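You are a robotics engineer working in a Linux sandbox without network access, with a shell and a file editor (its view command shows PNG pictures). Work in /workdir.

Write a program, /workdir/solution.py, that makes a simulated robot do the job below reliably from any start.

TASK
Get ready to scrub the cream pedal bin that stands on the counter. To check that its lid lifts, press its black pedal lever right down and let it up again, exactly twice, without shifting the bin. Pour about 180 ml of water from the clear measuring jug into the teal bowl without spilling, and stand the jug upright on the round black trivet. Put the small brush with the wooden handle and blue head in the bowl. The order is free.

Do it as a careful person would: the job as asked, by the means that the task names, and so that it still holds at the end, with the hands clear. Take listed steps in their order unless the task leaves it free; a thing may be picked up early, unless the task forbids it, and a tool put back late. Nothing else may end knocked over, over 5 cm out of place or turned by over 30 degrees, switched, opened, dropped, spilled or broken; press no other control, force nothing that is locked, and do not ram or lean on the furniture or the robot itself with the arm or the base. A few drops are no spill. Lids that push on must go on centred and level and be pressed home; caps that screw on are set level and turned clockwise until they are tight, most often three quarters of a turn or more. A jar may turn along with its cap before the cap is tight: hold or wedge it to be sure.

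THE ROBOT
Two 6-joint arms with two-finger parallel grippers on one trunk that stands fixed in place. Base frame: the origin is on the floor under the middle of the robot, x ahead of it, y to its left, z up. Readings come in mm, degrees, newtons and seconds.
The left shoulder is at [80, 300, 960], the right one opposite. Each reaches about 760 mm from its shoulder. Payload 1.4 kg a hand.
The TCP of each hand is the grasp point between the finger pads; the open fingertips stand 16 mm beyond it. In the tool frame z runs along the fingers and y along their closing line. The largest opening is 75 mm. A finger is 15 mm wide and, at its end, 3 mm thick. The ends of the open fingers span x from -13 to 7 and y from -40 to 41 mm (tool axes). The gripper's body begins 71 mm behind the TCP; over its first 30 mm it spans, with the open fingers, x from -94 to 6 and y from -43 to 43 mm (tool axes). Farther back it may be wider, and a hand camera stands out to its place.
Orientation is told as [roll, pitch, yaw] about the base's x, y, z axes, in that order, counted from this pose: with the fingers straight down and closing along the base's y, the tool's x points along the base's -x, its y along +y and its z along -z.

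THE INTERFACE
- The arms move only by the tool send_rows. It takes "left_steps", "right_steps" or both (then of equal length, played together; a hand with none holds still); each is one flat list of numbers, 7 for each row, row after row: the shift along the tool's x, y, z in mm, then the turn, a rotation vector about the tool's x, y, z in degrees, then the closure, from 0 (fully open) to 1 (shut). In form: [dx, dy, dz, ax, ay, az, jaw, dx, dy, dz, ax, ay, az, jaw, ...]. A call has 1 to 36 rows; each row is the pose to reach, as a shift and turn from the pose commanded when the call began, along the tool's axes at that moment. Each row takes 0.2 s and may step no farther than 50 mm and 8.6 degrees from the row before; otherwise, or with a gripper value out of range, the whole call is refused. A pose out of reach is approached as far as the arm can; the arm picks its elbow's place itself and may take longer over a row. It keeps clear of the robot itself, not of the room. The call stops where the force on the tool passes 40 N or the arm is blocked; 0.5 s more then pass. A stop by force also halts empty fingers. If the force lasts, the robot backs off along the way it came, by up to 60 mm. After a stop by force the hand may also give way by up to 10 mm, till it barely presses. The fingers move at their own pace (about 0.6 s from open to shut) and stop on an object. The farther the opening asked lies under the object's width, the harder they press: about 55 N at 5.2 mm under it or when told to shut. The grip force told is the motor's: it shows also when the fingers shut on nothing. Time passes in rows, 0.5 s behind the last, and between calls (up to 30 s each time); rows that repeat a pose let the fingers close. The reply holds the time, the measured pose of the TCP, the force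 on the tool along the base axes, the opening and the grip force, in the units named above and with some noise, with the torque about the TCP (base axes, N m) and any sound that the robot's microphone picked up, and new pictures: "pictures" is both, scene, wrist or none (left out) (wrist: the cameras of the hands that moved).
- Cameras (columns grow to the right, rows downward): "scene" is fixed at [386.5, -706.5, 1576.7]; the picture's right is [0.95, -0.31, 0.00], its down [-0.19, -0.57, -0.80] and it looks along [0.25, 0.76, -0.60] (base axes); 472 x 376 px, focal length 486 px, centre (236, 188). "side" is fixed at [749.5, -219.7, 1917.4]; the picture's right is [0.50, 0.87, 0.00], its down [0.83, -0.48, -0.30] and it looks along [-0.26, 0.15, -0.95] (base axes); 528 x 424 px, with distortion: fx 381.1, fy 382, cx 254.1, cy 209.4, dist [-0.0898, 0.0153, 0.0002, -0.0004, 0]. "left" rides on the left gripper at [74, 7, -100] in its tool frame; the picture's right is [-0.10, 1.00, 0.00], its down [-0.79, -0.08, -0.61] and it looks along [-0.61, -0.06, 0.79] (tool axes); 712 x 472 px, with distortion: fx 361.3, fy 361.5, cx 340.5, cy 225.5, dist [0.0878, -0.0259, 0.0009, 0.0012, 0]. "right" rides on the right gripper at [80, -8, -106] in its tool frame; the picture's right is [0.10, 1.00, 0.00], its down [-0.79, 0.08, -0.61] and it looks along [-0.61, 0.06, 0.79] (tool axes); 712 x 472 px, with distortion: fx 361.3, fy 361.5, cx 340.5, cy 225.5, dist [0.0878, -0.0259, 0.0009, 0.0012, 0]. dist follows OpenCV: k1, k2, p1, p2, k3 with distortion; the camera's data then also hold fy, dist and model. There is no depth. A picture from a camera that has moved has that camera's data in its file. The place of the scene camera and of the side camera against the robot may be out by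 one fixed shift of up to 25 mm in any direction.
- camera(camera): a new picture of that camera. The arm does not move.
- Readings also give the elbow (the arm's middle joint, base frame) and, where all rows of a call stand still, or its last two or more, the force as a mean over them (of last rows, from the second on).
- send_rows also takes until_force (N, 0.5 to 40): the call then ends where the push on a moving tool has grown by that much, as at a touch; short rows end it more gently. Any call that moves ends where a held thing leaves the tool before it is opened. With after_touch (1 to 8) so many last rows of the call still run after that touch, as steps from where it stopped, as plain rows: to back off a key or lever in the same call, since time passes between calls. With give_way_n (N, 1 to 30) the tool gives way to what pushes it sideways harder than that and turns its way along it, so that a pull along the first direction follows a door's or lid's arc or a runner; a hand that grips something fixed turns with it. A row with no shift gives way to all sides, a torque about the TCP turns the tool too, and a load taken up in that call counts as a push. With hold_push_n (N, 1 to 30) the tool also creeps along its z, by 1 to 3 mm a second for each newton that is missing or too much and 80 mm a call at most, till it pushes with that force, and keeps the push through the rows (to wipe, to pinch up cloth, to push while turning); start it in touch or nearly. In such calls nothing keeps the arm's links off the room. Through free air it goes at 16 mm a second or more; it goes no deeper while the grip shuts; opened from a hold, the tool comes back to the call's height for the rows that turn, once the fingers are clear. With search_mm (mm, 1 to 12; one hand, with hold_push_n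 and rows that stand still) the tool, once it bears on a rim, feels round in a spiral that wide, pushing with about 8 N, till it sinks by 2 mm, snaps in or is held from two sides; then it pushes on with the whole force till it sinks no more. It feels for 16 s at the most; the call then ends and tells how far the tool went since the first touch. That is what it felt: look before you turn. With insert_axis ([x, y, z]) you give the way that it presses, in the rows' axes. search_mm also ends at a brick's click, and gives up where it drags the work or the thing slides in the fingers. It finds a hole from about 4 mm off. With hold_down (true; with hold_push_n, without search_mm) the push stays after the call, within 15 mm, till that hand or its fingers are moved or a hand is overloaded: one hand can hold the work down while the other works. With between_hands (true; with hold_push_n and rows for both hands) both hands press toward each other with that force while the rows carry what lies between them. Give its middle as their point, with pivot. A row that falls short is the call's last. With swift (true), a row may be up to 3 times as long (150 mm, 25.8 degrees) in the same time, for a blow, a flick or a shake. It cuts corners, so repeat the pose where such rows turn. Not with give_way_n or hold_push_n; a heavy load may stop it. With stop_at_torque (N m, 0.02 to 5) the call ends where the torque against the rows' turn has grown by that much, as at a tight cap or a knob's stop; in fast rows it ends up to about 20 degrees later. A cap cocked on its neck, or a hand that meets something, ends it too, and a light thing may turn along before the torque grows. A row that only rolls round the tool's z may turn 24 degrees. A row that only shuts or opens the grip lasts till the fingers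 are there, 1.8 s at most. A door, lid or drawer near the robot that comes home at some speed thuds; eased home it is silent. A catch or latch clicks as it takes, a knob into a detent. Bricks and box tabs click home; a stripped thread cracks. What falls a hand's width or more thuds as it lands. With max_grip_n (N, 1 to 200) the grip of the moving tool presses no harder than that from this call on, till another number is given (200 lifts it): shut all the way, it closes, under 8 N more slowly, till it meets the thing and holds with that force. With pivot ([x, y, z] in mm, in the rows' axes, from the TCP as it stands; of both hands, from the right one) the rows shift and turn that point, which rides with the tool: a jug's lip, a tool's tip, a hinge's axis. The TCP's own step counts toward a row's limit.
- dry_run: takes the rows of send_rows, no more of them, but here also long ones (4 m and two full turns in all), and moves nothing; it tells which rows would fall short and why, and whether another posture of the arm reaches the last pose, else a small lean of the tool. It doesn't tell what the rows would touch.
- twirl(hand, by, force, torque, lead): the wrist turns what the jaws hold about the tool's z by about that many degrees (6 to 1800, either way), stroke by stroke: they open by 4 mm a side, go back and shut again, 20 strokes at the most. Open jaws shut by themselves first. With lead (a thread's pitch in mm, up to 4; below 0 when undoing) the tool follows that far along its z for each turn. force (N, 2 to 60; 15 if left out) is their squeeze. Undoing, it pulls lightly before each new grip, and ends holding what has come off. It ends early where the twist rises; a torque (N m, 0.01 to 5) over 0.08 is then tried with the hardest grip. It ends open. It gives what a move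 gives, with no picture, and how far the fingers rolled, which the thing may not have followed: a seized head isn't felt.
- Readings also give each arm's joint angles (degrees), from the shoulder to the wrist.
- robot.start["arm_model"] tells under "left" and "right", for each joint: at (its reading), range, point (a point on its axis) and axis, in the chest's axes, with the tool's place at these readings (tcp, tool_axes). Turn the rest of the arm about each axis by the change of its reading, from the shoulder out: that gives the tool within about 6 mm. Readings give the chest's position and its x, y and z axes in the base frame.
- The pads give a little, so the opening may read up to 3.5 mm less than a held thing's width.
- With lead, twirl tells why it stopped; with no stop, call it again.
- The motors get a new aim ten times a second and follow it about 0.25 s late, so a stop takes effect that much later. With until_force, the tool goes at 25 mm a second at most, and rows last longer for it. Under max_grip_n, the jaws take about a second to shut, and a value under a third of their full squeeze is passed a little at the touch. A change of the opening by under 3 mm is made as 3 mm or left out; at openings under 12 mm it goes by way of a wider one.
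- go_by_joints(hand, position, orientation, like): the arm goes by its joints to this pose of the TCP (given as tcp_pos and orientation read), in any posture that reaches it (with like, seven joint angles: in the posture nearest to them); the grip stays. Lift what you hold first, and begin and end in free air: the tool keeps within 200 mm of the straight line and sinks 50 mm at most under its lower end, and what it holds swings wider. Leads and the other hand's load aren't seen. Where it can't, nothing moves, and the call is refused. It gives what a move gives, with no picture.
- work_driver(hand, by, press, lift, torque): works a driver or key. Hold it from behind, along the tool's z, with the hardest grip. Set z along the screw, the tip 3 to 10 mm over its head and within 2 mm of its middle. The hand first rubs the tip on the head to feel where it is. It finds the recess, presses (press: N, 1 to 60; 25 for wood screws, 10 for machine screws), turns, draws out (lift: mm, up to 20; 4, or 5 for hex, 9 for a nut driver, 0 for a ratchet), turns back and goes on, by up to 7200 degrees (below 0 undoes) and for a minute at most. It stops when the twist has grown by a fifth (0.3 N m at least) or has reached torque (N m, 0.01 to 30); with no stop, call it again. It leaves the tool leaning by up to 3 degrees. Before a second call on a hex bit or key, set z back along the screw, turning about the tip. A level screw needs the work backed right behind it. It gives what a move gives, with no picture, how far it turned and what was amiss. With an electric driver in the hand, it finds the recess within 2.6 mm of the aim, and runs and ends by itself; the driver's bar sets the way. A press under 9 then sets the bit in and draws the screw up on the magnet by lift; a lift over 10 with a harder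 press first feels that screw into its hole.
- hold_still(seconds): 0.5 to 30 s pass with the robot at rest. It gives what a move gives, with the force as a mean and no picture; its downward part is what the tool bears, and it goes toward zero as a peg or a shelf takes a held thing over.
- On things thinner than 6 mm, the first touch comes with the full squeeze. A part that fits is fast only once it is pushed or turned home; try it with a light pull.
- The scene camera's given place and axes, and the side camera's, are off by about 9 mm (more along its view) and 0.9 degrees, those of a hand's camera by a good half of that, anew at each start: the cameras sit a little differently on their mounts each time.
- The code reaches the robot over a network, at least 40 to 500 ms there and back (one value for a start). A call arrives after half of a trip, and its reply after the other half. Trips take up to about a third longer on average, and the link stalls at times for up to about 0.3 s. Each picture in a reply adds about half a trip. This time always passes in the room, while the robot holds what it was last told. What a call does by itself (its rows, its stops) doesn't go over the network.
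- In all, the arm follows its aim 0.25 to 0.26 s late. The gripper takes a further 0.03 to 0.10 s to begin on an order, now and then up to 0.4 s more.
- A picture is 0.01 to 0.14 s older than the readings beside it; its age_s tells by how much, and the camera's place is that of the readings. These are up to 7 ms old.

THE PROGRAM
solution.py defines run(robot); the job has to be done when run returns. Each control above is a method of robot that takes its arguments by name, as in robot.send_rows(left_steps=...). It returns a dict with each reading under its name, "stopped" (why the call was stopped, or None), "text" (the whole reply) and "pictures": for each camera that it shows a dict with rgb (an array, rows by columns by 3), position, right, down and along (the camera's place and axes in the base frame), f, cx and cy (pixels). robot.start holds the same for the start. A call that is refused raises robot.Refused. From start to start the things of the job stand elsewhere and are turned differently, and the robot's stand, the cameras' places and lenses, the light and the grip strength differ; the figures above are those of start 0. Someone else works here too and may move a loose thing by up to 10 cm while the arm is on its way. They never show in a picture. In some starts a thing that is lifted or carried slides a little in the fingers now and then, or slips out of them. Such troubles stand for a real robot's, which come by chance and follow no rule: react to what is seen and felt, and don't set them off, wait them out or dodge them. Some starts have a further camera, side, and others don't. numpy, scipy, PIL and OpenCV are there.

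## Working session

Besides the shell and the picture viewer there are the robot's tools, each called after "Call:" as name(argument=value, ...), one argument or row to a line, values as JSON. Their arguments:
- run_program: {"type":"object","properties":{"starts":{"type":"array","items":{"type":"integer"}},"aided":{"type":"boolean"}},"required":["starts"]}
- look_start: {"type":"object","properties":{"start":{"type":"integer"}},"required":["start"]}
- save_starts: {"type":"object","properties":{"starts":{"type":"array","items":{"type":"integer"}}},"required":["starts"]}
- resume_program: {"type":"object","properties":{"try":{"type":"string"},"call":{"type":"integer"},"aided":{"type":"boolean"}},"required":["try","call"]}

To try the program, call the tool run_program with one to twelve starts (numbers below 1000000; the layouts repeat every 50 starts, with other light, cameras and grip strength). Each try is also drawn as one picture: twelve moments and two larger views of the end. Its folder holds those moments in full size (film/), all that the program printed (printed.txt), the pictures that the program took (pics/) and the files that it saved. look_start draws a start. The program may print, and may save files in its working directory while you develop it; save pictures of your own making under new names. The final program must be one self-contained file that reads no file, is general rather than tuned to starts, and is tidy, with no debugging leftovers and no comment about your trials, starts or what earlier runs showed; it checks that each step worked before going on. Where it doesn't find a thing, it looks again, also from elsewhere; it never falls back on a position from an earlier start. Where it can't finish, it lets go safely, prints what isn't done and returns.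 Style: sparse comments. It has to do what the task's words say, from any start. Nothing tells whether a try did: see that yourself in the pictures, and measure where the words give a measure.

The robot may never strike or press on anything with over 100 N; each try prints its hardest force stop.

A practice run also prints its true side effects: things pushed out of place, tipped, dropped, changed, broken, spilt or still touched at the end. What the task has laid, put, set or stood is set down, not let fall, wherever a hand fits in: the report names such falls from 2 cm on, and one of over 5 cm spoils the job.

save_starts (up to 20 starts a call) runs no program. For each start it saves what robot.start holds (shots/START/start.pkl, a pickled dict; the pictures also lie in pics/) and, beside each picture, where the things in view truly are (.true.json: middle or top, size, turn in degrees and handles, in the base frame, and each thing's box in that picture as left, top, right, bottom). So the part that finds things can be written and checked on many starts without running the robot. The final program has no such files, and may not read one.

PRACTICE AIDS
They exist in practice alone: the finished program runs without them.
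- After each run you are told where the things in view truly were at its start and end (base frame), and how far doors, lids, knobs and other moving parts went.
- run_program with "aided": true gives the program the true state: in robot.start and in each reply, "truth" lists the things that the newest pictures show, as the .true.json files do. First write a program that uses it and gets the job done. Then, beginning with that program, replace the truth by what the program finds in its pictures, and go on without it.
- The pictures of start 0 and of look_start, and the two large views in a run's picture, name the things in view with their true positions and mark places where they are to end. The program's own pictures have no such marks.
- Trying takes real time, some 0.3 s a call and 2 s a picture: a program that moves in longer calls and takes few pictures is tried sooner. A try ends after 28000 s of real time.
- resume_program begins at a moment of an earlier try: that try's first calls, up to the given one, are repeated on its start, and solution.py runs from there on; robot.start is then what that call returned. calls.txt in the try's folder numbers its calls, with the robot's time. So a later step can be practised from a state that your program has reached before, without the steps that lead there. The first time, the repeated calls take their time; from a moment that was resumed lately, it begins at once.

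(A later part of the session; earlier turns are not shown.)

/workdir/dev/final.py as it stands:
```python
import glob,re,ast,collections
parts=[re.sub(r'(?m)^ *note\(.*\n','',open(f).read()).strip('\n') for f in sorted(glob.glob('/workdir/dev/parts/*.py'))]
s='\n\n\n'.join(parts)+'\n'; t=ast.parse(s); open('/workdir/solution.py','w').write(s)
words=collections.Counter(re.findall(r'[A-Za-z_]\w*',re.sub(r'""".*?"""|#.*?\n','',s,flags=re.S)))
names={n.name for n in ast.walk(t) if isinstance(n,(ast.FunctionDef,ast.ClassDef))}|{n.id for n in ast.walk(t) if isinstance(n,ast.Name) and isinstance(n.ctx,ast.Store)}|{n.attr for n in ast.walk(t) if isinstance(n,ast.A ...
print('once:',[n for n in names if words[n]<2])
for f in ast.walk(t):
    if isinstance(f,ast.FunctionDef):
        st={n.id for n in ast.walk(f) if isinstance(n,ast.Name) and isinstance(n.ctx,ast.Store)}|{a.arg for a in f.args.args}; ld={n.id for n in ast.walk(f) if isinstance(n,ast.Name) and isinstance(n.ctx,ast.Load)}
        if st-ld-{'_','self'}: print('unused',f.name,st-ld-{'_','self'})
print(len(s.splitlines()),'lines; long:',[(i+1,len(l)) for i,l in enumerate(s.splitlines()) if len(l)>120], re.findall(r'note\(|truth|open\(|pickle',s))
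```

Call:
resume_program(
  try="072_start942",
  call=277,
  aided=true,
)

```text
start 942: the program ran to its end; ended at 1058 s after 194 calls; force stops 0; side effects: none; picture: runs/074_start942/film.png
truly, at the start (base frame, mm): pedal middle [570.0, 250.0, 954.0], turned to -0.0 degrees (shut 0.0, open 6.0); measuring jug middle [730.0, -165.0, 987.0], turned -90.0 degrees; teal bowl middle [630.0, 30.0, 949.0], turned -90.0 degrees; trivet top [535.0, -296.0, 933.0], turned -7.0 degrees; pastry brush middle [539.0, -127.0, 921.0], turned 158.0 degrees; trivet middle [535.0, -296.0, 924.0], turned -7.0 degrees; pedal bin middle [720.0, 250.0, 1087.0], turned -90.0 degrees; mushroom gills middle [571.0, -524.0, 940.0], turned -90.0 degrees; mushroom gills middle [563.0, -534.0, 940.0], turned -90.0 degrees; mushroom gills middle [590.0, -521.0, 940.0], turned -90.0 degrees; mushroom gills middle [562.0, -556.0, 940.0], turned -90.0 degrees; front right burner knob middle [574.0, 620.0, 848.0], turned to 0.0 degrees (shut 0.0, open 190.0); mushroom gills middle [609.0, -524.0, 940.0], turned -90.0 degrees; mushroom gills middle [566.0, -572.0, 940.0], turned -90.0 degrees; portobello mushroom middle [590.0, -550.0, 933.0], turned -90.0 degrees; mushroom stem middle [590.0, -550.0, 951.0], turned -90.0 degrees
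truly, at the end (base frame, mm): pedal middle [570.0, 250.0, 954.0], turned to -0.0 degrees (shut 0.0, open 6.0); measuring jug middle [547.0, -314.0, 1005.0], turned -69.0 degrees; teal bowl middle [630.0, 30.0, 949.0], turned -90.0 degrees; trivet top [535.0, -296.0, 933.0], turned -7.0 degrees; pastry brush middle [590.0, 53.0, 976.0], turned -30.0 degrees; mushroom gills middle [563.0, -534.0, 940.0], turned -90.0 degrees; mushroom gills middle [562.0, -556.0, 940.0], turned -90.0 degrees; trivet middle [535.0, -296.0, 924.0], turned -7.0 degrees; mushroom gills middle [571.0, -524.0, 940.0], turned -90.0 degrees; mushroom gills middle [566.0, -572.0, 940.0], turned -90.0 degrees; mushroom gills middle [590.0, -521.0, 940.0], turned -90.0 degrees; mushroom stem middle [590.0, -550.0, 951.0], turned -90.0 degrees; mushroom gills middle [578.0, -578.0, 940.0], turned -90.0 degrees; portobello mushroom middle [590.0, -550.0, 933.0], turned -90.0 degrees; mushroom gills middle [609.0, -524.0, 940.0], turned -90.0 degrees; mushroom gills middle [602.0, -578.0, 940.0], turned -90.0 degrees
truly, parts that move: pedal turns from 0 (shut) to 6 (open) degrees: -0 at the start, -0 to -0 on the way, -0 at the end; front right burner knob turns from 0 (shut) to 190 (open) degrees: 0 at the start, 0 to 0 on the way, 0 at the end; pedal bin lid turns from 0 (shut) to 94 (open) degrees: -0 at the start, -0 to -0 on the way, -0 at the end; top kitchen unit drawer slides from 0 (shut) to 635 (open) mm: 0 at the start, 0 to 0 on the way, 0 at the end
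```

```bash
cd /workdir; sed -n '/STEP putting/,$p' runs/074_start942/notes.txt | grep "take_brush\|confirm\|TROUBLE\|gripped\| nudge\| turn\|find brush" | sed 's/\[[-0-9. ]*\] TRUE/TRUE/' | cut -c1-130 | head -24
```

```text
73/31 find brush <519.1 -40.2 914.2 y165.0 t0.0> 0.36 TRUE<532 -40 916 y165 t0>
73/31 nudge left 23.4 [12.0 -32.0 1.0] <18.3 -32.0 17.0 y-0.0 t140.0> 16.2 
78/32 confirm brush <519.7 -41.5 914.1 y165.5 t0.0> 0.38 1.6 TRUE<532 -40 916 y165 t0>
80/33 confirm brush <520.5 -41.4 914.3 y165.5 t0.0> 0.38 1.9 TRUE<532 -40 916 y165 t0>
85/35 find brush <520.1 -81.0 914.1 y-169.7 t0.0> 0.38 TRUE<532 -81 916 y-170 t0>
89/37 find brush <520.1 -81.1 914.1 y-169.5 t0.0> 0.37 TRUE<532 -81 916 y-170 t0>
89/37 take_brush right 30 6.0 -65.0 41.5 0.21 -0.98 
93/38 confirm brush <520.6 -80.7 914.0 y-169.6 t0.0> 0.38 0.67 TRUE<532 -81 916 y-170 t0>
102/39 confirm brush <522.1 -81.0 913.9 y-169.3 t0.0> 0.37 1.6 TRUE<532 -81 916 y-170 t0>
110/39 gripped brush 18.7 <-60.9 1.5 19.3 y-10.1 t137.8> TRUE<533 -80 916 y-170 t0>
112/40 turn <479.1 -94.8 915.0 y-90.0 t0.0> 431.1 
130/43 find brush <477.4 -97.1 915.1 y-91.3 t0.0> 0.41 TRUE<487 -95 916 y-92 t0>
130/43 take_brush left 45 14.7 -135.0 45.0 0.00 1.0 
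134/44 confirm brush <474.5 -94.7 916.4 y-91.9 t0.0> 0.42 4.1 TRUE<487 -95 916 y-92 t0>
142/45 confirm brush <475.0 -89.6 917.3 y-91.9 t0.0> 0.43 7.5 TRUE<487 -95 916 y-92 t0>
147/45 gripped brush 16.4 <-142.3 -2.5 13.6 y-179.6 t134.9> TRUE<489 -96 916 y-90 t0>
149/45 TROUBLE stopped in row 15 (left hand): the held thing left the tool; the commanded pose is now the measured one 
160/49 find brush <526.6 -84.9 914.5 y-79.1 t0.0> 0.41 TRUE<538 -85 916 y-79 t0>
160/49 take_brush left 45 11.6 -150.0 45.0 0.00 1.0 
164/50 confirm brush <525.6 -82.9 915.0 y-79.5 t0.0> 0.43 2.3 TRUE<538 -85 916 y-79 t0>
167/51 confirm brush <525.3 -81.4 915.0 y-79.5 t0.0> 0.41 2.9 TRUE<538 -85 916 y-79 t0>
171/51 gripped brush 16.4 <-157.2 -1.2 15.6 y-179.8 t134.5> TRUE<537 -86 916 y-79 t0>
179/54 confirm bowl <620.2 28.8 914.8 y-0.0 t0.0> 0.35 1.6 TRUE<630 30 949 y-90 t0>
188/56 find brush <635.0 19.3 941.8 y-30.2 t23.0> 0.39 TRUE<649 19 943 y-30 t22>
```

```bash
cd /workdir && (python dev/mock.py "range(25)" "[0]" > /tmp/m1.txt & python dev/mock.py "range(25,50)" "[0]" > /tmp/m2.txt; wait); echo "layouts with trouble:"; cut -c1-300 /tmp/m1.txt /tmp/m2.txt; python dev/final.py | grep -v "^unused \(details\|tints\|seat\|in_sight\|body\)"; cp solution.py dev/final_075.py; cp -r dev/parts dev/parts_075
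```

```text
layouts with trouble:
once: []
1764 lines; long: [] []
```

Call:
run_program(
  starts=[1042,1045,1003,1026,1011,1038],
)

```text
start 1042: the program ran to its end; ended at 555 s after 235 calls; force stops 0; side effects: none; picture: runs/075_start1042/film.png
truly, at the start (base frame, mm): pedal middle [570.0, 250.0, 954.0], turned to -0.0 degrees (shut 0.0, open 6.0); measuring jug middle [730.0, -165.0, 987.0], turned -90.0 degrees; teal bowl middle [630.0, 30.0, 949.0], turned -90.0 degrees; trivet top [535.0, -296.0, 933.0], turned -7.0 degrees; pastry brush middle [539.0, -127.0, 921.0], turned 158.0 degrees; trivet middle [535.0, -296.0, 924.0], turned -7.0 degrees; pedal bin middle [720.0, 250.0, 1087.0], turned -90.0 degrees; mushroom gills middle [571.0, -524.0, 940.0], turned -90.0 degrees; mushroom gills middle [563.0, -534.0, 940.0], turned -90.0 degrees; mushroom gills middle [590.0, -521.0, 940.0], turned -90.0 degrees; mushroom gills middle [562.0, -556.0, 940.0], turned -90.0 degrees; mushroom gills middle [609.0, -524.0, 940.0], turned -90.0 degrees; mushroom gills middle [566.0, -572.0, 940.0], turned -90.0 degrees; portobello mushroom middle [590.0, -550.0, 933.0], turned -90.0 degrees; mushroom stem middle [590.0, -550.0, 951.0], turned -90.0 degrees; mushroom gills middle [617.0, -534.0, 940.0], turned -90.0 degrees
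truly, at the end (base frame, mm): pedal middle [570.0, 250.0, 954.0], turned to -0.0 degrees (shut 0.0, open 6.0); measuring jug middle [549.0, -312.0, 1005.0], turned -72.0 degrees; teal bowl middle [630.0, 30.0, 949.0], turned -90.0 degrees; trivet top [535.0, -296.0, 933.0], turned -7.0 degrees; pastry brush middle [590.0, 54.0, 976.0], turned -31.0 degrees; mushroom gills middle [563.0, -534.0, 940.0], turned -90.0 degrees; trivet middle [535.0, -296.0, 924.0], turned -7.0 degrees; mushroom gills middle [562.0, -556.0, 940.0], turned -90.0 degrees; mushroom gills middle [571.0, -524.0, 940.0], turned -90.0 degrees; mushroom gills middle [566.0, -572.0, 940.0], turned -90.0 degrees; mushroom gills middle [590.0, -521.0, 940.0], turned -90.0 degrees; mushroom stem middle [590.0, -550.0, 951.0], turned -90.0 degrees; mushroom gills middle [578.0, -578.0, 940.0], turned -90.0 degrees; portobello mushroom middle [590.0, -550.0, 933.0], turned -90.0 degrees; mushroom gills middle [609.0, -524.0, 940.0], turned -90.0 degrees; mushroom gills middle [602.0, -578.0, 940.0], turned -90.0 degrees
truly, parts that move: pedal turns from 0 (shut) to 6 (open) degrees: -0 at the start, -0 to 6.5 on the way, -0 at the end; pedal bin lid turns from 0 (shut) to 94 (open) degrees: -0 at the start, -0 to -0 on the way, -0 at the end; top kitchen unit drawer slides from 0 (shut) to 635 (open) mm: 0 at the start, 0 to 0 on the way, 0 at the end; second kitchen unit drawer slides from 0 (shut) to 635 (open) mm: 0 at the start, 0 to 0 on the way, 0 at the end
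About 176 ml are poured; the bowl's waterline reads 172 ml.

start 1045: the program ran to its end; ended at 452 s after 201 calls; force stops 0; side effects: none; picture: runs/075_start1045/film.png
truly, at the start (base frame, mm): pedal middle [520.0, 200.0, 954.0], turned to -0.0 degrees (shut 0.0, open 6.0); measuring jug middle [680.0, -215.0, 987.0], turned -90.0 degrees; teal bowl middle [580.0, -20.0, 949.0], turned -90.0 degrees; trivet top [491.0, -369.0, 933.0], turned -173.0 degrees; pastry brush middle [495.0, -180.0, 921.0], turned -153.0 degrees; trivet middle [491.0, -369.0, 924.0], turned -173.0 degrees; front right burner knob middle [524.0, 570.0, 848.0], turned to 0.0 degrees (shut 0.0, open 190.0); mushroom gills middle [521.0, -574.0, 940.0], turned -90.0 degrees; mushroom gills middle [513.0, -584.0, 940.0], turned -90.0 degrees; mushroom gills middle [540.0, -571.0, 940.0], turned -90.0 degrees; mushroom gills middle [512.0, -606.0, 940.0], turned -90.0 degrees; mushroom gills middle [559.0, -574.0, 940.0], turned -90.0 degrees; portobello mushroom middle [540.0, -600.0, 933.0], turned -90.0 degrees; mushroom stem middle [540.0, -600.0, 951.0], turned -90.0 degrees; mushroom gills middle [516.0, -622.0, 940.0], turned -90.0 degrees; pedal bin middle [670.0, 200.0, 1087.0], turned -90.0 degrees
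truly, at the end (base frame, mm): pedal middle [520.0, 200.0, 954.0], turned to -0.0 degrees (shut 0.0, open 6.0); measuring jug middle [503.0, -384.0, 1005.0], turned -60.0 degrees; teal bowl middle [580.0, -20.0, 949.0], turned -90.0 degrees; trivet top [491.0, -369.0, 933.0], turned -173.0 degrees; pastry brush middle [542.0, 1.0, 977.0], turned -30.0 degrees; trivet middle [491.0, -369.0, 924.0], turned -173.0 degrees; mushroom gills middle [513.0, -584.0, 940.0], turned -90.0 degrees; mushroom gills middle [521.0, -574.0, 940.0], turned -90.0 degrees; mushroom gills middle [512.0, -606.0, 940.0], turned -90.0 degrees; mushroom gills middle [540.0, -571.0, 940.0], turned -90.0 degrees; mushroom gills middle [516.0, -622.0, 940.0], turned -90.0 degrees; mushroom stem middle [540.0, -600.0, 951.0], turned -90.0 degrees; mushroom gills middle [559.0, -574.0, 940.0], turned -90.0 degrees; portobello mushroom middle [540.0, -600.0, 933.0], turned -90.0 degrees; mushroom gills middle [528.0, -628.0, 940.0], turned -90.0 degrees; mushroom gills middle [567.0, -584.0, 940.0], turned -90.0 degrees
truly, parts that move: pedal turns from 0 (shut) to 6 (open) degrees: -0 at the start, -0 to 6.5 on the way, -0 at the end; front right burner knob turns from 0 (shut) to 190 (open) degrees: 0 at the start, 0 to 0 on the way, 0 at the end; left pot cupboard door turns from 0 (shut) to 108 (open) degrees: 0 at the start, 0 to 0 on the way, 0 at the end; pedal bin lid turns from 0 (shut) to 94 (open) degrees: -0 at the start, -0 to -0 on the way, -0 at the end; top kitchen unit drawer slides from 0 (shut) to 635 (open) mm: 0 at the start, 0 to 0 on the way, 0 at the end; second kitchen unit drawer slides from 0 (shut) to 635 (open) mm: 0 at the start, 0 to 0 on the way, 0 at the end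; back right burner knob turns from 0 (shut) to 190 (open) degrees: 0 at the start, 0 to 0 on the way, 0 at the end
About 179 ml are poured; the bowl's waterline reads 176 ml.

start 1003: the program ran to its end; ended at 425 s after 207 calls; force stops 0; side effects: none; picture: runs/075_start1003/film.png
truly, at the start (base frame, mm): pedal middle [570.0, 250.0, 954.0], turned to -0.0 degrees (shut 0.0, open 6.0); measuring jug middle [742.0, -189.0, 987.0], turned -85.0 degrees; teal bowl middle [630.0, 30.0, 949.0], turned -90.0 degrees; trivet top [547.0, -275.0, 933.0], turned 76.0 degrees; pastry brush middle [559.0, -88.0, 921.0], turned -3.0 degrees; trivet middle [547.0, -275.0, 924.0], turned 76.0 degrees; pedal bin middle [720.0, 250.0, 1087.0], turned -90.0 degrees; mushroom gills middle [571.0, -524.0, 940.0], turned -90.0 degrees; mushroom gills middle [563.0, -534.0, 940.0], turned -90.0 degrees; mushroom gills middle [590.0, -521.0, 940.0], turned -90.0 degrees; mushroom gills middle [562.0, -556.0, 940.0], turned -90.0 degrees; mushroom gills middle [609.0, -524.0, 940.0], turned -90.0 degrees; mushroom gills middle [566.0, -572.0, 940.0], turned -90.0 degrees; portobello mushroom middle [590.0, -550.0, 933.0], turned -90.0 degrees; mushroom stem middle [590.0, -550.0, 951.0], turned -90.0 degrees; mushroom gills middle [617.0, -534.0, 940.0], turned -90.0 degrees
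truly, at the end (base frame, mm): pedal middle [570.0, 250.0, 954.0], turned to -0.0 degrees (shut 0.0, open 6.0); measuring jug middle [556.0, -293.0, 1005.0], turned -70.0 degrees; teal bowl middle [630.0, 30.0, 949.0], turned -90.0 degrees; trivet top [547.0, -275.0, 933.0], turned 76.0 degrees; pastry brush middle [591.0, 52.0, 977.0], turned -30.0 degrees; mushroom gills middle [563.0, -534.0, 940.0], turned -90.0 degrees; mushroom gills middle [562.0, -556.0, 940.0], turned -90.0 degrees; mushroom gills middle [571.0, -524.0, 940.0], turned -90.0 degrees; mushroom gills middle [566.0, -572.0, 940.0], turned -90.0 degrees; mushroom gills middle [590.0, -521.0, 940.0], turned -90.0 degrees; trivet middle [547.0, -275.0, 924.0], turned 76.0 degrees; mushroom stem middle [590.0, -550.0, 951.0], turned -90.0 degrees; mushroom gills middle [578.0, -578.0, 940.0], turned -90.0 degrees; portobello mushroom middle [590.0, -550.0, 933.0], turned -90.0 degrees; mushroom gills middle [609.0, -524.0, 940.0], turned -90.0 degrees; mushroom gills middle [602.0, -578.0, 940.0], turned -90.0 degrees
truly, parts that move: pedal turns from 0 (shut) to 6 (open) degrees: -0 at the start, -0 to 6.5 on the way, -0 at the end; pedal bin lid turns from 0 (shut) to 94 (open) degrees: -0 at the start, -0 to -0 on the way, -0 at the end; top kitchen unit drawer slides from 0 (shut) to 635 (open) mm: 0 at the start, 0 to 0 on the way, 0 at the end; second kitchen unit drawer slides from 0 (shut) to 635 (open) mm: 0 at the start, 0 to 0 on the way, 0 at the end
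About 179 ml are poured; the bowl's waterline reads 182 ml.

start 1026: the program ran to its end; ended at 434 s after 254 calls; force stops 0; side effects: none; picture: runs/075_start1026/film.png
truly, at the start (base frame, mm): pedal middle [570.0, 350.0, 954.0], turned to -0.0 degrees (shut 0.0, open 6.0); measuring jug middle [730.0, -65.0, 987.0], turned -90.0 degrees; teal bowl middle [630.0, 130.0, 949.0], turned -90.0 degrees; trivet top [544.0, -167.0, 933.0], turned -90.0 degrees; pastry brush middle [550.0, 52.0, 921.0], turned 0.0 degrees; trivet middle [544.0, -167.0, 924.0], turned -90.0 degrees; mushroom gills middle [563.0, -434.0, 940.0], turned -90.0 degrees; mushroom gills middle [571.0, -424.0, 940.0], turned -90.0 degrees; mushroom gills middle [562.0, -456.0, 940.0], turned -90.0 degrees; mushroom gills middle [590.0, -421.0, 940.0], turned -90.0 degrees; mushroom gills middle [566.0, -472.0, 940.0], turned -90.0 degrees; portobello mushroom middle [590.0, -450.0, 933.0], turned -90.0 degrees; mushroom gills middle [609.0, -424.0, 940.0], turned -90.0 degrees; mushroom stem middle [590.0, -450.0, 951.0], turned -90.0 degrees; mushroom gills middle [578.0, -478.0, 940.0], turned -90.0 degrees; mushroom gills middle [617.0, -434.0, 940.0], turned -90.0 degrees
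truly, at the end (base frame, mm): pedal middle [570.0, 350.0, 954.0], turned to -0.0 degrees (shut 0.0, open 6.0); measuring jug middle [557.0, -184.0, 1005.0], turned -71.0 degrees; teal bowl middle [630.0, 130.0, 949.0], turned -90.0 degrees; trivet top [544.0, -167.0, 933.0], turned -90.0 degrees; pastry brush middle [587.0, 147.0, 977.0], turned -19.0 degrees; mushroom gills middle [562.0, -456.0, 940.0], turned -90.0 degrees; mushroom gills middle [563.0, -434.0, 940.0], turned -90.0 degrees; mushroom gills middle [566.0, -472.0, 940.0], turned -90.0 degrees; mushroom gills middle [571.0, -424.0, 940.0], turned -90.0 degrees; mushroom gills middle [578.0, -478.0, 940.0], turned -90.0 degrees; mushroom stem middle [590.0, -450.0, 951.0], turned -90.0 degrees; mushroom gills middle [590.0, -421.0, 940.0], turned -90.0 degrees; portobello mushroom middle [590.0, -450.0, 933.0], turned -90.0 degrees; mushroom gills middle [602.0, -478.0, 940.0], turned -90.0 degrees; mushroom gills middle [609.0, -424.0, 940.0], turned -90.0 degrees; mushroom gills middle [614.0, -472.0, 940.0], turned -90.0 degrees
truly, parts that move: pedal turns from 0 (shut) to 6 (open) degrees: -0 at the start, -0 to 6.5 on the way, -0 at the end; pedal bin lid turns from 0 (shut) to 94 (open) degrees: -0 at the start, -0 to -0 on the way, -0 at the end; top kitchen unit drawer slides from 0 (shut) to 635 (open) mm: 0 at the start, 0 to 0 on the way, 0 at the end; second kitchen unit drawer slides from 0 (shut) to 635 (open) mm: 0 at the start, 0 to 0 on the way, 0 at the end
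About 181 ml are poured; the bowl's waterline reads 188 ml.

start 1011: the program ran to its end; ended at 376 s after 157 calls; force stops 0; side effects: none; picture: runs/075_start1011/film.png
truly, at the start (base frame, mm): pedal middle [520.0, 300.0, 954.0], turned to -0.0 degrees (shut 0.0, open 6.0); measuring jug middle [699.0, -132.0, 987.0], turned -90.0 degrees; teal bowl middle [580.0, 80.0, 949.0], turned -90.0 degrees; trivet top [534.0, -170.0, 933.0], turned -179.0 degrees; pastry brush middle [500.0, 2.0, 921.0], turned 0.0 degrees; trivet middle [534.0, -170.0, 924.0], turned -179.0 degrees; mushroom gills middle [513.0, -484.0, 940.0], turned -90.0 degrees; mushroom gills middle [521.0, -474.0, 940.0], turned -90.0 degrees; mushroom gills middle [512.0, -506.0, 940.0], turned -90.0 degrees; mushroom gills middle [540.0, -471.0, 940.0], turned -90.0 degrees; mushroom gills middle [516.0, -522.0, 940.0], turned -90.0 degrees; mushroom gills middle [559.0, -474.0, 940.0], turned -90.0 degrees; portobello mushroom middle [540.0, -500.0, 933.0], turned -90.0 degrees; mushroom stem middle [540.0, -500.0, 951.0], turned -90.0 degrees; mushroom gills middle [528.0, -528.0, 940.0], turned -90.0 degrees; mushroom gills middle [567.0, -484.0, 940.0], turned -90.0 degrees
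truly, at the end (base frame, mm): pedal middle [520.0, 300.0, 954.0], turned to -0.0 degrees (shut 0.0, open 6.0); measuring jug middle [546.0, -185.0, 1005.0], turned -61.0 degrees; teal bowl middle [580.0, 80.0, 949.0], turned -90.0 degrees; trivet top [534.0, -170.0, 933.0], turned -179.0 degrees; pastry brush middle [538.0, 96.0, 978.0], turned -20.0 degrees; mushroom gills middle [513.0, -484.0, 940.0], turned -90.0 degrees; mushroom gills middle [512.0, -506.0, 940.0], turned -90.0 degrees; mushroom gills middle [521.0, -474.0, 940.0], turned -90.0 degrees; mushroom gills middle [516.0, -522.0, 940.0], turned -90.0 degrees; mushroom stem middle [540.0, -500.0, 951.0], turned -90.0 degrees; mushroom gills middle [540.0, -471.0, 940.0], turned -90.0 degrees; mushroom gills middle [528.0, -528.0, 940.0], turned -90.0 degrees; portobello mushroom middle [540.0, -500.0, 933.0], turned -90.0 degrees; mushroom gills middle [559.0, -474.0, 940.0], turned -90.0 degrees; mushroom gills middle [552.0, -528.0, 940.0], turned -90.0 degrees; mushroom gills middle [567.0, -484.0, 940.0], turned -90.0 degrees
truly, parts that move: pedal turns from 0 (shut) to 6 (open) degrees: -0 at the start, -0 to 6.5 on the way, -0 at the end; pedal bin lid turns from 0 (shut) to 94 (open) degrees: -0 at the start, -0 to -0 on the way, -0 at the end; top kitchen unit drawer slides from 0 (shut) to 635 (open) mm: 0 at the start, 0 to 0 on the way, 0 at the end
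About 184 ml are poured; the bowl's waterline reads 183 ml.

start 1038: the program ran to its end; ended at 411 s after 172 calls; force stops 0; side effects: none; picture: runs/075_start1038/film.png
truly, at the start (base frame, mm): pedal middle [470.0, 150.0, 954.0], turned to -0.0 degrees (shut 0.0, open 6.0); measuring jug middle [630.0, -265.0, 987.0], turned -90.0 degrees; teal bowl middle [530.0, -70.0, 949.0], turned -90.0 degrees; trivet top [444.0, -277.0, 933.0], turned 177.0 degrees; pastry brush middle [450.0, -148.0, 921.0], turned 0.0 degrees; trivet middle [444.0, -277.0, 924.0], turned 177.0 degrees; mushroom gills middle [463.0, -634.0, 940.0], turned -90.0 degrees; mushroom gills middle [471.0, -624.0, 940.0], turned -90.0 degrees; mushroom gills middle [462.0, -656.0, 940.0], turned -90.0 degrees; mushroom gills middle [490.0, -621.0, 940.0], turned -90.0 degrees; mushroom gills middle [466.0, -672.0, 940.0], turned -90.0 degrees; mushroom stem middle [490.0, -650.0, 951.0], turned -90.0 degrees; mushroom gills middle [509.0, -624.0, 940.0], turned -90.0 degrees; portobello mushroom middle [490.0, -650.0, 933.0], turned -90.0 degrees; front right burner knob middle [474.0, 520.0, 848.0], turned to 0.0 degrees (shut 0.0, open 190.0); mushroom gills middle [478.0, -678.0, 940.0], turned -90.0 degrees
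truly, at the end (base frame, mm): pedal middle [470.0, 150.0, 954.0], turned to -0.0 degrees (shut 0.0, open 6.0); measuring jug middle [452.0, -301.0, 1005.0], turned -92.0 degrees; teal bowl middle [530.0, -70.0, 949.0], turned -90.0 degrees; trivet top [444.0, -277.0, 933.0], turned 177.0 degrees; pastry brush middle [488.0, -86.0, 977.0], turned 20.0 degrees; trivet middle [444.0, -277.0, 924.0], turned 177.0 degrees; mushroom gills middle [471.0, -624.0, 940.0], turned -90.0 degrees; mushroom gills middle [463.0, -634.0, 940.0], turned -90.0 degrees; mushroom gills middle [490.0, -621.0, 940.0], turned -90.0 degrees; mushroom gills middle [462.0, -656.0, 940.0], turned -90.0 degrees; mushroom stem middle [490.0, -650.0, 951.0], turned -90.0 degrees; mushroom gills middle [509.0, -624.0, 940.0], turned -90.0 degrees; mushroom gills middle [466.0, -672.0, 940.0], turned -90.0 degrees; front right burner knob middle [474.0, 520.0, 848.0], turned to 0.0 degrees (shut 0.0, open 190.0); portobello mushroom middle [490.0, -650.0, 933.0], turned -90.0 degrees; mushroom gills middle [517.0, -634.0, 940.0], turned -90.0 degrees
truly, parts that move: pedal turns from 0 (shut) to 6 (open) degrees: -0 at the start, -0 to 6.5 on the way, -0 at the end; front right burner knob turns from 0 (shut) to 190 (open) degrees: 0 at the start, 0 to 0 on the way, 0 at the end; pedal bin lid turns from 0 (shut) to 94 (open) degrees: -0 at the start, -0 to -0 on the way, -0 at the end; back right burner knob turns from 0 (shut) to 190 (open) degrees: 0 at the start, 0 to 0 on the way, 0 at the end; top kitchen unit drawer slides from 0 (shut) to 635 (open) mm: 0 at the start, 0 to 0 on the way, 0 at the end
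About 183 ml are poured; the bowl's waterline reads 178 ml.
```

```bash
cd /workdir && cmp solution.py dev/final_075.py
```

```text
(no output)
```

Call:
run_program(
  starts=[1016,1020,1035,1008,1030,1013],
)

```text
start 1016: the program ran to its end; ended at 408 s after 181 calls; force stops 0; side effects: none; picture: runs/076_start1016/film.png
truly, at the start (base frame, mm): pedal middle [470.0, 200.0, 954.0], turned to -0.0 degrees (shut 0.0, open 6.0); measuring jug middle [630.0, -215.0, 987.0], turned -90.0 degrees; teal bowl middle [530.0, -20.0, 949.0], turned -90.0 degrees; trivet top [443.0, -289.0, 933.0], turned 0.0 degrees; pastry brush middle [450.0, -98.0, 921.0], turned 0.0 degrees; mushroom gills middle [463.0, -584.0, 940.0], turned -90.0 degrees; mushroom gills middle [471.0, -574.0, 940.0], turned -90.0 degrees; mushroom gills middle [462.0, -606.0, 940.0], turned -90.0 degrees; trivet middle [443.0, -289.0, 924.0], turned 0.0 degrees; mushroom gills middle [490.0, -571.0, 940.0], turned -90.0 degrees; mushroom gills middle [466.0, -622.0, 940.0], turned -90.0 degrees; mushroom stem middle [490.0, -600.0, 951.0], turned -90.0 degrees; portobello mushroom middle [490.0, -600.0, 933.0], turned -90.0 degrees; mushroom gills middle [509.0, -574.0, 940.0], turned -90.0 degrees; mushroom gills middle [478.0, -628.0, 940.0], turned -90.0 degrees; mushroom gills middle [517.0, -584.0, 940.0], turned -90.0 degrees
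truly, at the end (base frame, mm): pedal middle [470.0, 200.0, 954.0], turned to -0.0 degrees (shut 0.0, open 6.0); measuring jug middle [461.0, -303.0, 1005.0], turned -53.0 degrees; teal bowl middle [530.0, -20.0, 949.0], turned -90.0 degrees; trivet top [443.0, -289.0, 933.0], turned 0.0 degrees; pastry brush middle [491.0, -43.0, 977.0], turned 30.0 degrees; mushroom gills middle [463.0, -584.0, 940.0], turned -90.0 degrees; mushroom gills middle [471.0, -574.0, 940.0], turned -90.0 degrees; trivet middle [443.0, -289.0, 924.0], turned 0.0 degrees; mushroom gills middle [462.0, -606.0, 940.0], turned -90.0 degrees; mushroom gills middle [490.0, -571.0, 940.0], turned -90.0 degrees; mushroom stem middle [490.0, -600.0, 951.0], turned -90.0 degrees; mushroom gills middle [466.0, -622.0, 940.0], turned -90.0 degrees; mushroom gills middle [509.0, -574.0, 940.0], turned -90.0 degrees; portobello mushroom middle [490.0, -600.0, 933.0], turned -90.0 degrees; mushroom gills middle [478.0, -628.0, 940.0], turned -90.0 degrees; mushroom gills middle [517.0, -584.0, 940.0], turned -90.0 degrees
truly, parts that move: pedal turns from 0 (shut) to 6 (open) degrees: -0 at the start, -0 to 6.5 on the way, -0 at the end; pedal bin lid turns from 0 (shut) to 94 (open) degrees: -0 at the start, -0 to -0 on the way, -0 at the end; front right burner knob turns from 0 (shut) to 190 (open) degrees: 0 at the start, 0 to 0 on the way, 0 at the end; top kitchen unit drawer slides from 0 (shut) to 635 (open) mm: 0 at the start, 0 to 0 on the way, 0 at the end; kitchen timer dial turns from 0 (shut) to 355 (open) degrees: 0 at the start, 0 to 0 on the way, 0 at the end; back right burner knob turns from 0 (shut) to 190 (open) degrees: 0 at the start, 0 to 0 on the way, 0 at the end
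About 186 ml are poured; the bowl's waterline reads 183 ml.

start 1020: the program ran to its end; ended at 414 s after 164 calls; force stops 0; side effects: none; picture: runs/076_start1020/film.png
truly, at the start (base frame, mm): pedal middle [520.0, 250.0, 954.0], turned to -0.0 degrees (shut 0.0, open 6.0); measuring jug middle [680.0, -165.0, 987.0], turned -90.0 degrees; teal bowl middle [580.0, 30.0, 949.0], turned -90.0 degrees; trivet top [508.0, -219.0, 933.0], turned -176.0 degrees; pastry brush middle [500.0, -48.0, 921.0], turned 0.0 degrees; trivet middle [508.0, -219.0, 924.0], turned -176.0 degrees; mushroom gills middle [521.0, -524.0, 940.0], turned -90.0 degrees; mushroom gills middle [513.0, -534.0, 940.0], turned -90.0 degrees; mushroom gills middle [540.0, -521.0, 940.0], turned -90.0 degrees; mushroom gills middle [512.0, -556.0, 940.0], turned -90.0 degrees; mushroom gills middle [559.0, -524.0, 940.0], turned -90.0 degrees; portobello mushroom middle [540.0, -550.0, 933.0], turned -90.0 degrees; mushroom gills middle [516.0, -572.0, 940.0], turned -90.0 degrees; mushroom stem middle [540.0, -550.0, 951.0], turned -90.0 degrees; mushroom gills middle [567.0, -534.0, 940.0], turned -90.0 degrees; mushroom gills middle [528.0, -578.0, 940.0], turned -90.0 degrees
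truly, at the end (base frame, mm): pedal middle [520.0, 250.0, 954.0], turned to -0.0 degrees (shut 0.0, open 6.0); measuring jug middle [522.0, -234.0, 1005.0], turned -63.0 degrees; teal bowl middle [580.0, 30.0, 949.0], turned -90.0 degrees; trivet top [508.0, -219.0, 933.0], turned -176.0 degrees; pastry brush middle [541.0, 55.0, 977.0], turned -30.0 degrees; mushroom gills middle [513.0, -534.0, 940.0], turned -90.0 degrees; mushroom gills middle [512.0, -556.0, 940.0], turned -90.0 degrees; mushroom gills middle [521.0, -524.0, 940.0], turned -90.0 degrees; mushroom gills middle [516.0, -572.0, 940.0], turned -90.0 degrees; mushroom gills middle [540.0, -521.0, 940.0], turned -90.0 degrees; mushroom stem middle [540.0, -550.0, 951.0], turned -90.0 degrees; mushroom gills middle [528.0, -578.0, 940.0], turned -90.0 degrees; portobello mushroom middle [540.0, -550.0, 933.0], turned -90.0 degrees; mushroom gills middle [559.0, -524.0, 940.0], turned -90.0 degrees; mushroom gills middle [552.0, -578.0, 940.0], turned -90.0 degrees; mushroom gills middle [567.0, -534.0, 940.0], turned -90.0 degrees
truly, parts that move: pedal turns from 0 (shut) to 6 (open) degrees: -0 at the start, -0 to 6.5 on the way, -0 at the end; pedal bin lid turns from 0 (shut) to 94 (open) degrees: -0 at the start, -0 to -0 on the way, -0 at the end; top kitchen unit drawer slides from 0 (shut) to 635 (open) mm: 0 at the start, 0 to 0 on the way, 0 at the end; front right burner knob turns from 0 (shut) to 190 (open) degrees: 0 at the start, 0 to 0 on the way, 0 at the end; second kitchen unit drawer slides from 0 (shut) to 635 (open) mm: 0 at the start, 0 to 0 on the way, 0 at the end
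About 177 ml are poured; the bowl's waterline reads 176 ml.

start 1035: the program ran to its end; ended at 365 s after 186 calls; force stops 0; side effects: none; picture: runs/076_start1035/film.png
truly, at the start (base frame, mm): pedal middle [520.0, 200.0, 954.0], turned to -0.0 degrees (shut 0.0, open 6.0); measuring jug middle [683.0, -246.0, 987.0], turned -83.0 degrees; teal bowl middle [580.0, -20.0, 949.0], turned -90.0 degrees; trivet top [499.0, -286.0, 933.0], turned -85.0 degrees; pastry brush middle [500.0, -98.0, 921.0], turned 0.0 degrees; trivet middle [499.0, -286.0, 924.0], turned -85.0 degrees; front right burner knob middle [524.0, 570.0, 848.0], turned to 0.0 degrees (shut 0.0, open 190.0); mushroom gills middle [521.0, -574.0, 940.0], turned -90.0 degrees; mushroom gills middle [513.0, -584.0, 940.0], turned -90.0 degrees; mushroom gills middle [540.0, -571.0, 940.0], turned -90.0 degrees; mushroom gills middle [512.0, -606.0, 940.0], turned -90.0 degrees; mushroom gills middle [559.0, -574.0, 940.0], turned -90.0 degrees; portobello mushroom middle [540.0, -600.0, 933.0], turned -90.0 degrees; mushroom stem middle [540.0, -600.0, 951.0], turned -90.0 degrees; mushroom gills middle [516.0, -622.0, 940.0], turned -90.0 degrees; mushroom gills middle [567.0, -584.0, 940.0], turned -90.0 degrees
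truly, at the end (base frame, mm): pedal middle [520.0, 200.0, 954.0], turned to -0.0 degrees (shut 0.0, open 6.0); measuring jug middle [515.0, -300.0, 1005.0], turned -60.0 degrees; teal bowl middle [580.0, -20.0, 949.0], turned -90.0 degrees; trivet top [499.0, -286.0, 933.0], turned -85.0 degrees; pastry brush middle [542.0, -44.0, 977.0], turned 30.0 degrees; mushroom gills middle [513.0, -584.0, 940.0], turned -90.0 degrees; mushroom gills middle [521.0, -574.0, 940.0], turned -90.0 degrees; trivet middle [499.0, -286.0, 924.0], turned -85.0 degrees; mushroom gills middle [512.0, -606.0, 940.0], turned -90.0 degrees; mushroom gills middle [540.0, -571.0, 940.0], turned -90.0 degrees; mushroom gills middle [516.0, -622.0, 940.0], turned -90.0 degrees; mushroom stem middle [540.0, -600.0, 951.0], turned -90.0 degrees; mushroom gills middle [559.0, -574.0, 940.0], turned -90.0 degrees; portobello mushroom middle [540.0, -600.0, 933.0], turned -90.0 degrees; mushroom gills middle [528.0, -628.0, 940.0], turned -90.0 degrees; mushroom gills middle [567.0, -584.0, 940.0], turned -90.0 degrees
truly, parts that move: pedal turns from 0 (shut) to 6 (open) degrees: -0 at the start, -0 to 6.5 on the way, -0 at the end; front right burner knob turns from 0 (shut) to 190 (open) degrees: 0 at the start, 0 to 0 on the way, 0 at the end; left pot cupboard door turns from 0 (shut) to 108 (open) degrees: 0 at the start, 0 to 0 on the way, 0 at the end; pedal bin lid turns from 0 (shut) to 94 (open) degrees: -0 at the start, -0 to -0 on the way, -0 at the end; top kitchen unit drawer slides from 0 (shut) to 635 (open) mm: 0 at the start, 0 to 0 on the way, 0 at the end; second kitchen unit drawer slides from 0 (shut) to 635 (open) mm: 0 at the start, 0 to 0 on the way, 0 at the end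; back right burner knob turns from 0 (shut) to 190 (open) degrees: 0 at the start, 0 to 0 on the way, 0 at the end
About 178 ml are poured; the bowl's waterline reads 171 ml.

start 1008: the program ran to its end; ended at 422 s after 149 calls; force stops 0; side effects: none; picture: runs/076_start1008/film.png
truly, at the start (base frame, mm): pedal middle [470.0, 250.0, 954.0], turned to -0.0 degrees (shut 0.0, open 6.0); measuring jug middle [617.0, -169.0, 987.0], turned 89.0 degrees; teal bowl middle [530.0, 30.0, 949.0], turned -90.0 degrees; trivet top [439.0, -214.0, 933.0], turned 83.0 degrees; pastry brush middle [450.0, -48.0, 921.0], turned 0.0 degrees; trivet middle [439.0, -214.0, 924.0], turned 83.0 degrees; mushroom gills middle [463.0, -534.0, 940.0], turned -90.0 degrees; mushroom gills middle [471.0, -524.0, 940.0], turned -90.0 degrees; mushroom gills middle [462.0, -556.0, 940.0], turned -90.0 degrees; mushroom gills middle [490.0, -521.0, 940.0], turned -90.0 degrees; mushroom gills middle [466.0, -572.0, 940.0], turned -90.0 degrees; mushroom gills middle [509.0, -524.0, 940.0], turned -90.0 degrees; portobello mushroom middle [490.0, -550.0, 933.0], turned -90.0 degrees; mushroom stem middle [490.0, -550.0, 951.0], turned -90.0 degrees; mushroom gills middle [478.0, -578.0, 940.0], turned -90.0 degrees; mushroom gills middle [517.0, -534.0, 940.0], turned -90.0 degrees
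truly, at the end (base frame, mm): pedal middle [470.0, 250.0, 954.0], turned to -0.0 degrees (shut 0.0, open 6.0); measuring jug middle [434.0, -209.0, 1005.0], turned 139.0 degrees; teal bowl middle [530.0, 30.0, 949.0], turned -90.0 degrees; trivet top [439.0, -214.0, 933.0], turned 83.0 degrees; pastry brush middle [492.0, 52.0, 977.0], turned -30.0 degrees; mushroom gills middle [463.0, -534.0, 940.0], turned -90.0 degrees; mushroom gills middle [471.0, -524.0, 940.0], turned -90.0 degrees; mushroom gills middle [462.0, -556.0, 940.0], turned -90.0 degrees; mushroom gills middle [490.0, -521.0, 940.0], turned -90.0 degrees; mushroom gills middle [466.0, -572.0, 940.0], turned -90.0 degrees; mushroom stem middle [490.0, -550.0, 951.0], turned -90.0 degrees; portobello mushroom middle [490.0, -550.0, 933.0], turned -90.0 degrees; mushroom gills middle [509.0, -524.0, 940.0], turned -90.0 degrees; mushroom gills middle [478.0, -578.0, 940.0], turned -90.0 degrees; mushroom gills middle [517.0, -534.0, 940.0], turned -90.0 degrees; mushroom gills middle [502.0, -578.0, 940.0], turned -90.0 degrees
truly, parts that move: pedal turns from 0 (shut) to 6 (open) degrees: -0 at the start, -0 to 6.5 on the way, -0 at the end; pedal bin lid turns from 0 (shut) to 94 (open) degrees: -0 at the start, -0 to -0 on the way, -0 at the end; front right burner knob turns from 0 (shut) to 190 (open) degrees: 0 at the start, 0 to 0 on the way, 0 at the end; top kitchen unit drawer slides from 0 (shut) to 635 (open) mm: 0 at the start, 0 to 0 on the way, 0 at the end; second kitchen unit drawer slides from 0 (shut) to 635 (open) mm: 0 at the start, 0 to 0 on the way, 0 at the end
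About 181 ml are poured; the bowl's waterline reads 169 ml.

start 1030: the program ran to its end; ended at 439 s after 196 calls; force stops 0; side effects: none; picture: runs/076_start1030/film.png
truly, at the start (base frame, mm): pedal middle [620.0, 200.0, 954.0], turned to -0.0 degrees (shut 0.0, open 6.0); measuring jug middle [780.0, -215.0, 987.0], turned -90.0 degrees; teal bowl middle [680.0, -20.0, 949.0], turned -90.0 degrees; trivet top [599.0, -243.0, 933.0], turned 88.0 degrees; pastry brush middle [600.0, -98.0, 921.0], turned 0.0 degrees; trivet middle [599.0, -243.0, 924.0], turned 88.0 degrees; mushroom gills middle [621.0, -574.0, 940.0], turned -90.0 degrees; mushroom gills middle [640.0, -571.0, 940.0], turned -90.0 degrees; mushroom gills middle [659.0, -574.0, 940.0], turned -90.0 degrees; portobello mushroom middle [640.0, -600.0, 933.0], turned -90.0 degrees; pedal bin middle [770.0, 200.0, 1087.0], turned -90.0 degrees; left pot cupboard door middle [567.0, -334.0, 518.0], turned to 0.0 degrees (shut 0.0, open 108.0); back right burner knob middle [624.0, 670.0, 848.0], turned to 0.0 degrees (shut 0.0, open 190.0)
truly, at the end (base frame, mm): pedal middle [620.0, 200.0, 954.0], turned to -0.0 degrees (shut 0.0, open 6.0); measuring jug middle [605.0, -260.0, 1005.0], turned -80.0 degrees; teal bowl middle [680.0, -20.0, 949.0], turned -90.0 degrees; trivet top [599.0, -243.0, 933.0], turned 88.0 degrees; pastry brush middle [633.0, -37.0, 977.0], turned 20.0 degrees; mushroom gills middle [612.0, -606.0, 940.0], turned -90.0 degrees; mushroom gills middle [621.0, -574.0, 940.0], turned -90.0 degrees; mushroom gills middle [616.0, -622.0, 940.0], turned -90.0 degrees; mushroom gills middle [640.0, -571.0, 940.0], turned -90.0 degrees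; trivet middle [599.0, -243.0, 924.0], turned 88.0 degrees; mushroom stem middle [640.0, -600.0, 951.0], turned -90.0 degrees; portobello mushroom middle [640.0, -600.0, 933.0], turned -90.0 degrees; mushroom gills middle [628.0, -628.0, 940.0], turned -90.0 degrees; mushroom gills middle [659.0, -574.0, 940.0], turned -90.0 degrees
truly, parts that move: pedal turns from 0 (shut) to 6 (open) degrees: -0 at the start, -0 to 6.5 on the way, -0 at the end; left pot cupboard door turns from 0 (shut) to 108 (open) degrees: 0 at the start, 0 to 0 on the way, 0 at the end; back right burner knob turns from 0 (shut) to 190 (open) degrees: 0 at the start, 0 to 0 on the way, 0 at the end; pedal bin lid turns from 0 (shut) to 94 (open) degrees: -0 at the start, -0 to -0 on the way, -0 at the end; top kitchen unit drawer slides from 0 (shut) to 635 (open) mm: 0 at the start, 0 to 0 on the way, 0 at the end; second kitchen unit drawer slides from 0 (shut) to 635 (open) mm: 0 at the start, 0 to 0 on the way, 0 at the end
About 176 ml are poured; the bowl's waterline reads 175 ml.

start 1013: the program ran to its end; ended at 402 s after 157 calls; force stops 0; side effects: none; picture: runs/076_start1013/film.png
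truly, at the start (base frame, mm): pedal middle [570.0, 200.0, 954.0], turned to -0.0 degrees (shut 0.0, open 6.0); measuring jug middle [730.0, -215.0, 987.0], turned -90.0 degrees; teal bowl middle [630.0, -20.0, 949.0], turned -90.0 degrees; trivet top [541.0, -268.0, 933.0], turned -172.0 degrees; pastry brush middle [550.0, -98.0, 921.0], turned 0.0 degrees; trivet middle [541.0, -268.0, 924.0], turned -172.0 degrees; front right burner knob middle [574.0, 570.0, 848.0], turned to 0.0 degrees (shut 0.0, open 190.0); pedal bin middle [720.0, 200.0, 1087.0], turned -90.0 degrees; mushroom gills middle [571.0, -574.0, 940.0], turned -90.0 degrees; mushroom gills middle [563.0, -584.0, 940.0], turned -90.0 degrees; mushroom gills middle [590.0, -571.0, 940.0], turned -90.0 degrees; mushroom gills middle [562.0, -606.0, 940.0], turned -90.0 degrees; mushroom gills middle [609.0, -574.0, 940.0], turned -90.0 degrees; back right burner knob middle [574.0, 670.0, 848.0], turned to 0.0 degrees (shut 0.0, open 190.0); top kitchen unit drawer middle [788.0, 194.0, 790.0], slid to 0.0 (shut 0.0, open 635.0); portobello mushroom middle [590.0, -600.0, 933.0], turned -90.0 degrees
truly, at the end (base frame, mm): pedal middle [570.0, 200.0, 954.0], turned to -0.0 degrees (shut 0.0, open 6.0); measuring jug middle [553.0, -284.0, 1005.0], turned -70.0 degrees; teal bowl middle [630.0, -20.0, 949.0], turned -90.0 degrees; trivet top [541.0, -268.0, 933.0], turned -172.0 degrees; pastry brush middle [591.0, 4.0, 977.0], turned -31.0 degrees; mushroom gills middle [563.0, -584.0, 940.0], turned -90.0 degrees; trivet middle [541.0, -268.0, 924.0], turned -172.0 degrees; mushroom gills middle [571.0, -574.0, 940.0], turned -90.0 degrees; mushroom gills middle [562.0, -606.0, 940.0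], turned -90.0 degrees; mushroom gills middle [590.0, -571.0, 940.0], turned -90.0 degrees; mushroom gills middle [566.0, -622.0, 940.0], turned -90.0 degrees; mushroom stem middle [590.0, -600.0, 951.0], turned -90.0 degrees; portobello mushroom middle [590.0, -600.0, 933.0], turned -90.0 degrees; mushroom gills middle [609.0, -574.0, 940.0], turned -90.0 degrees; mushroom gills middle [578.0, -628.0, 940.0], turned -90.0 degrees; front right burner knob middle [574.0, 570.0, 848.0], turned to 0.0 degrees (shut 0.0, open 190.0)
truly, parts that move: pedal turns from 0 (shut) to 6 (open) degrees: -0 at the start, -0 to 6.5 on the way, -0 at the end; front right burner knob turns from 0 (shut) to 190 (open) degrees: 0 at the start, 0 to 0 on the way, 0 at the end; back right burner knob turns from 0 (shut) to 190 (open) degrees: 0 at the start, 0 to 0 on the way, 0 at the end; top kitchen unit drawer slides from 0 (shut) to 635 (open) mm: 0 at the start, 0 to 0 on the way, 0 at the end; left pot cupboard door turns from 0 (shut) to 108 (open) degrees: 0 at the start, 0 to 0 on the way, 0 at the end; pedal bin lid turns from 0 (shut) to 94 (open) degrees: -0 at the start, -0 to -0 on the way, -0 at the end; second kitchen unit drawer slides from 0 (shut) to 635 (open) mm: 0 at the start, 0 to 0 on the way, 0 at the end
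About 177 ml are poured; the bowl's waterline reads 177 ml.
```

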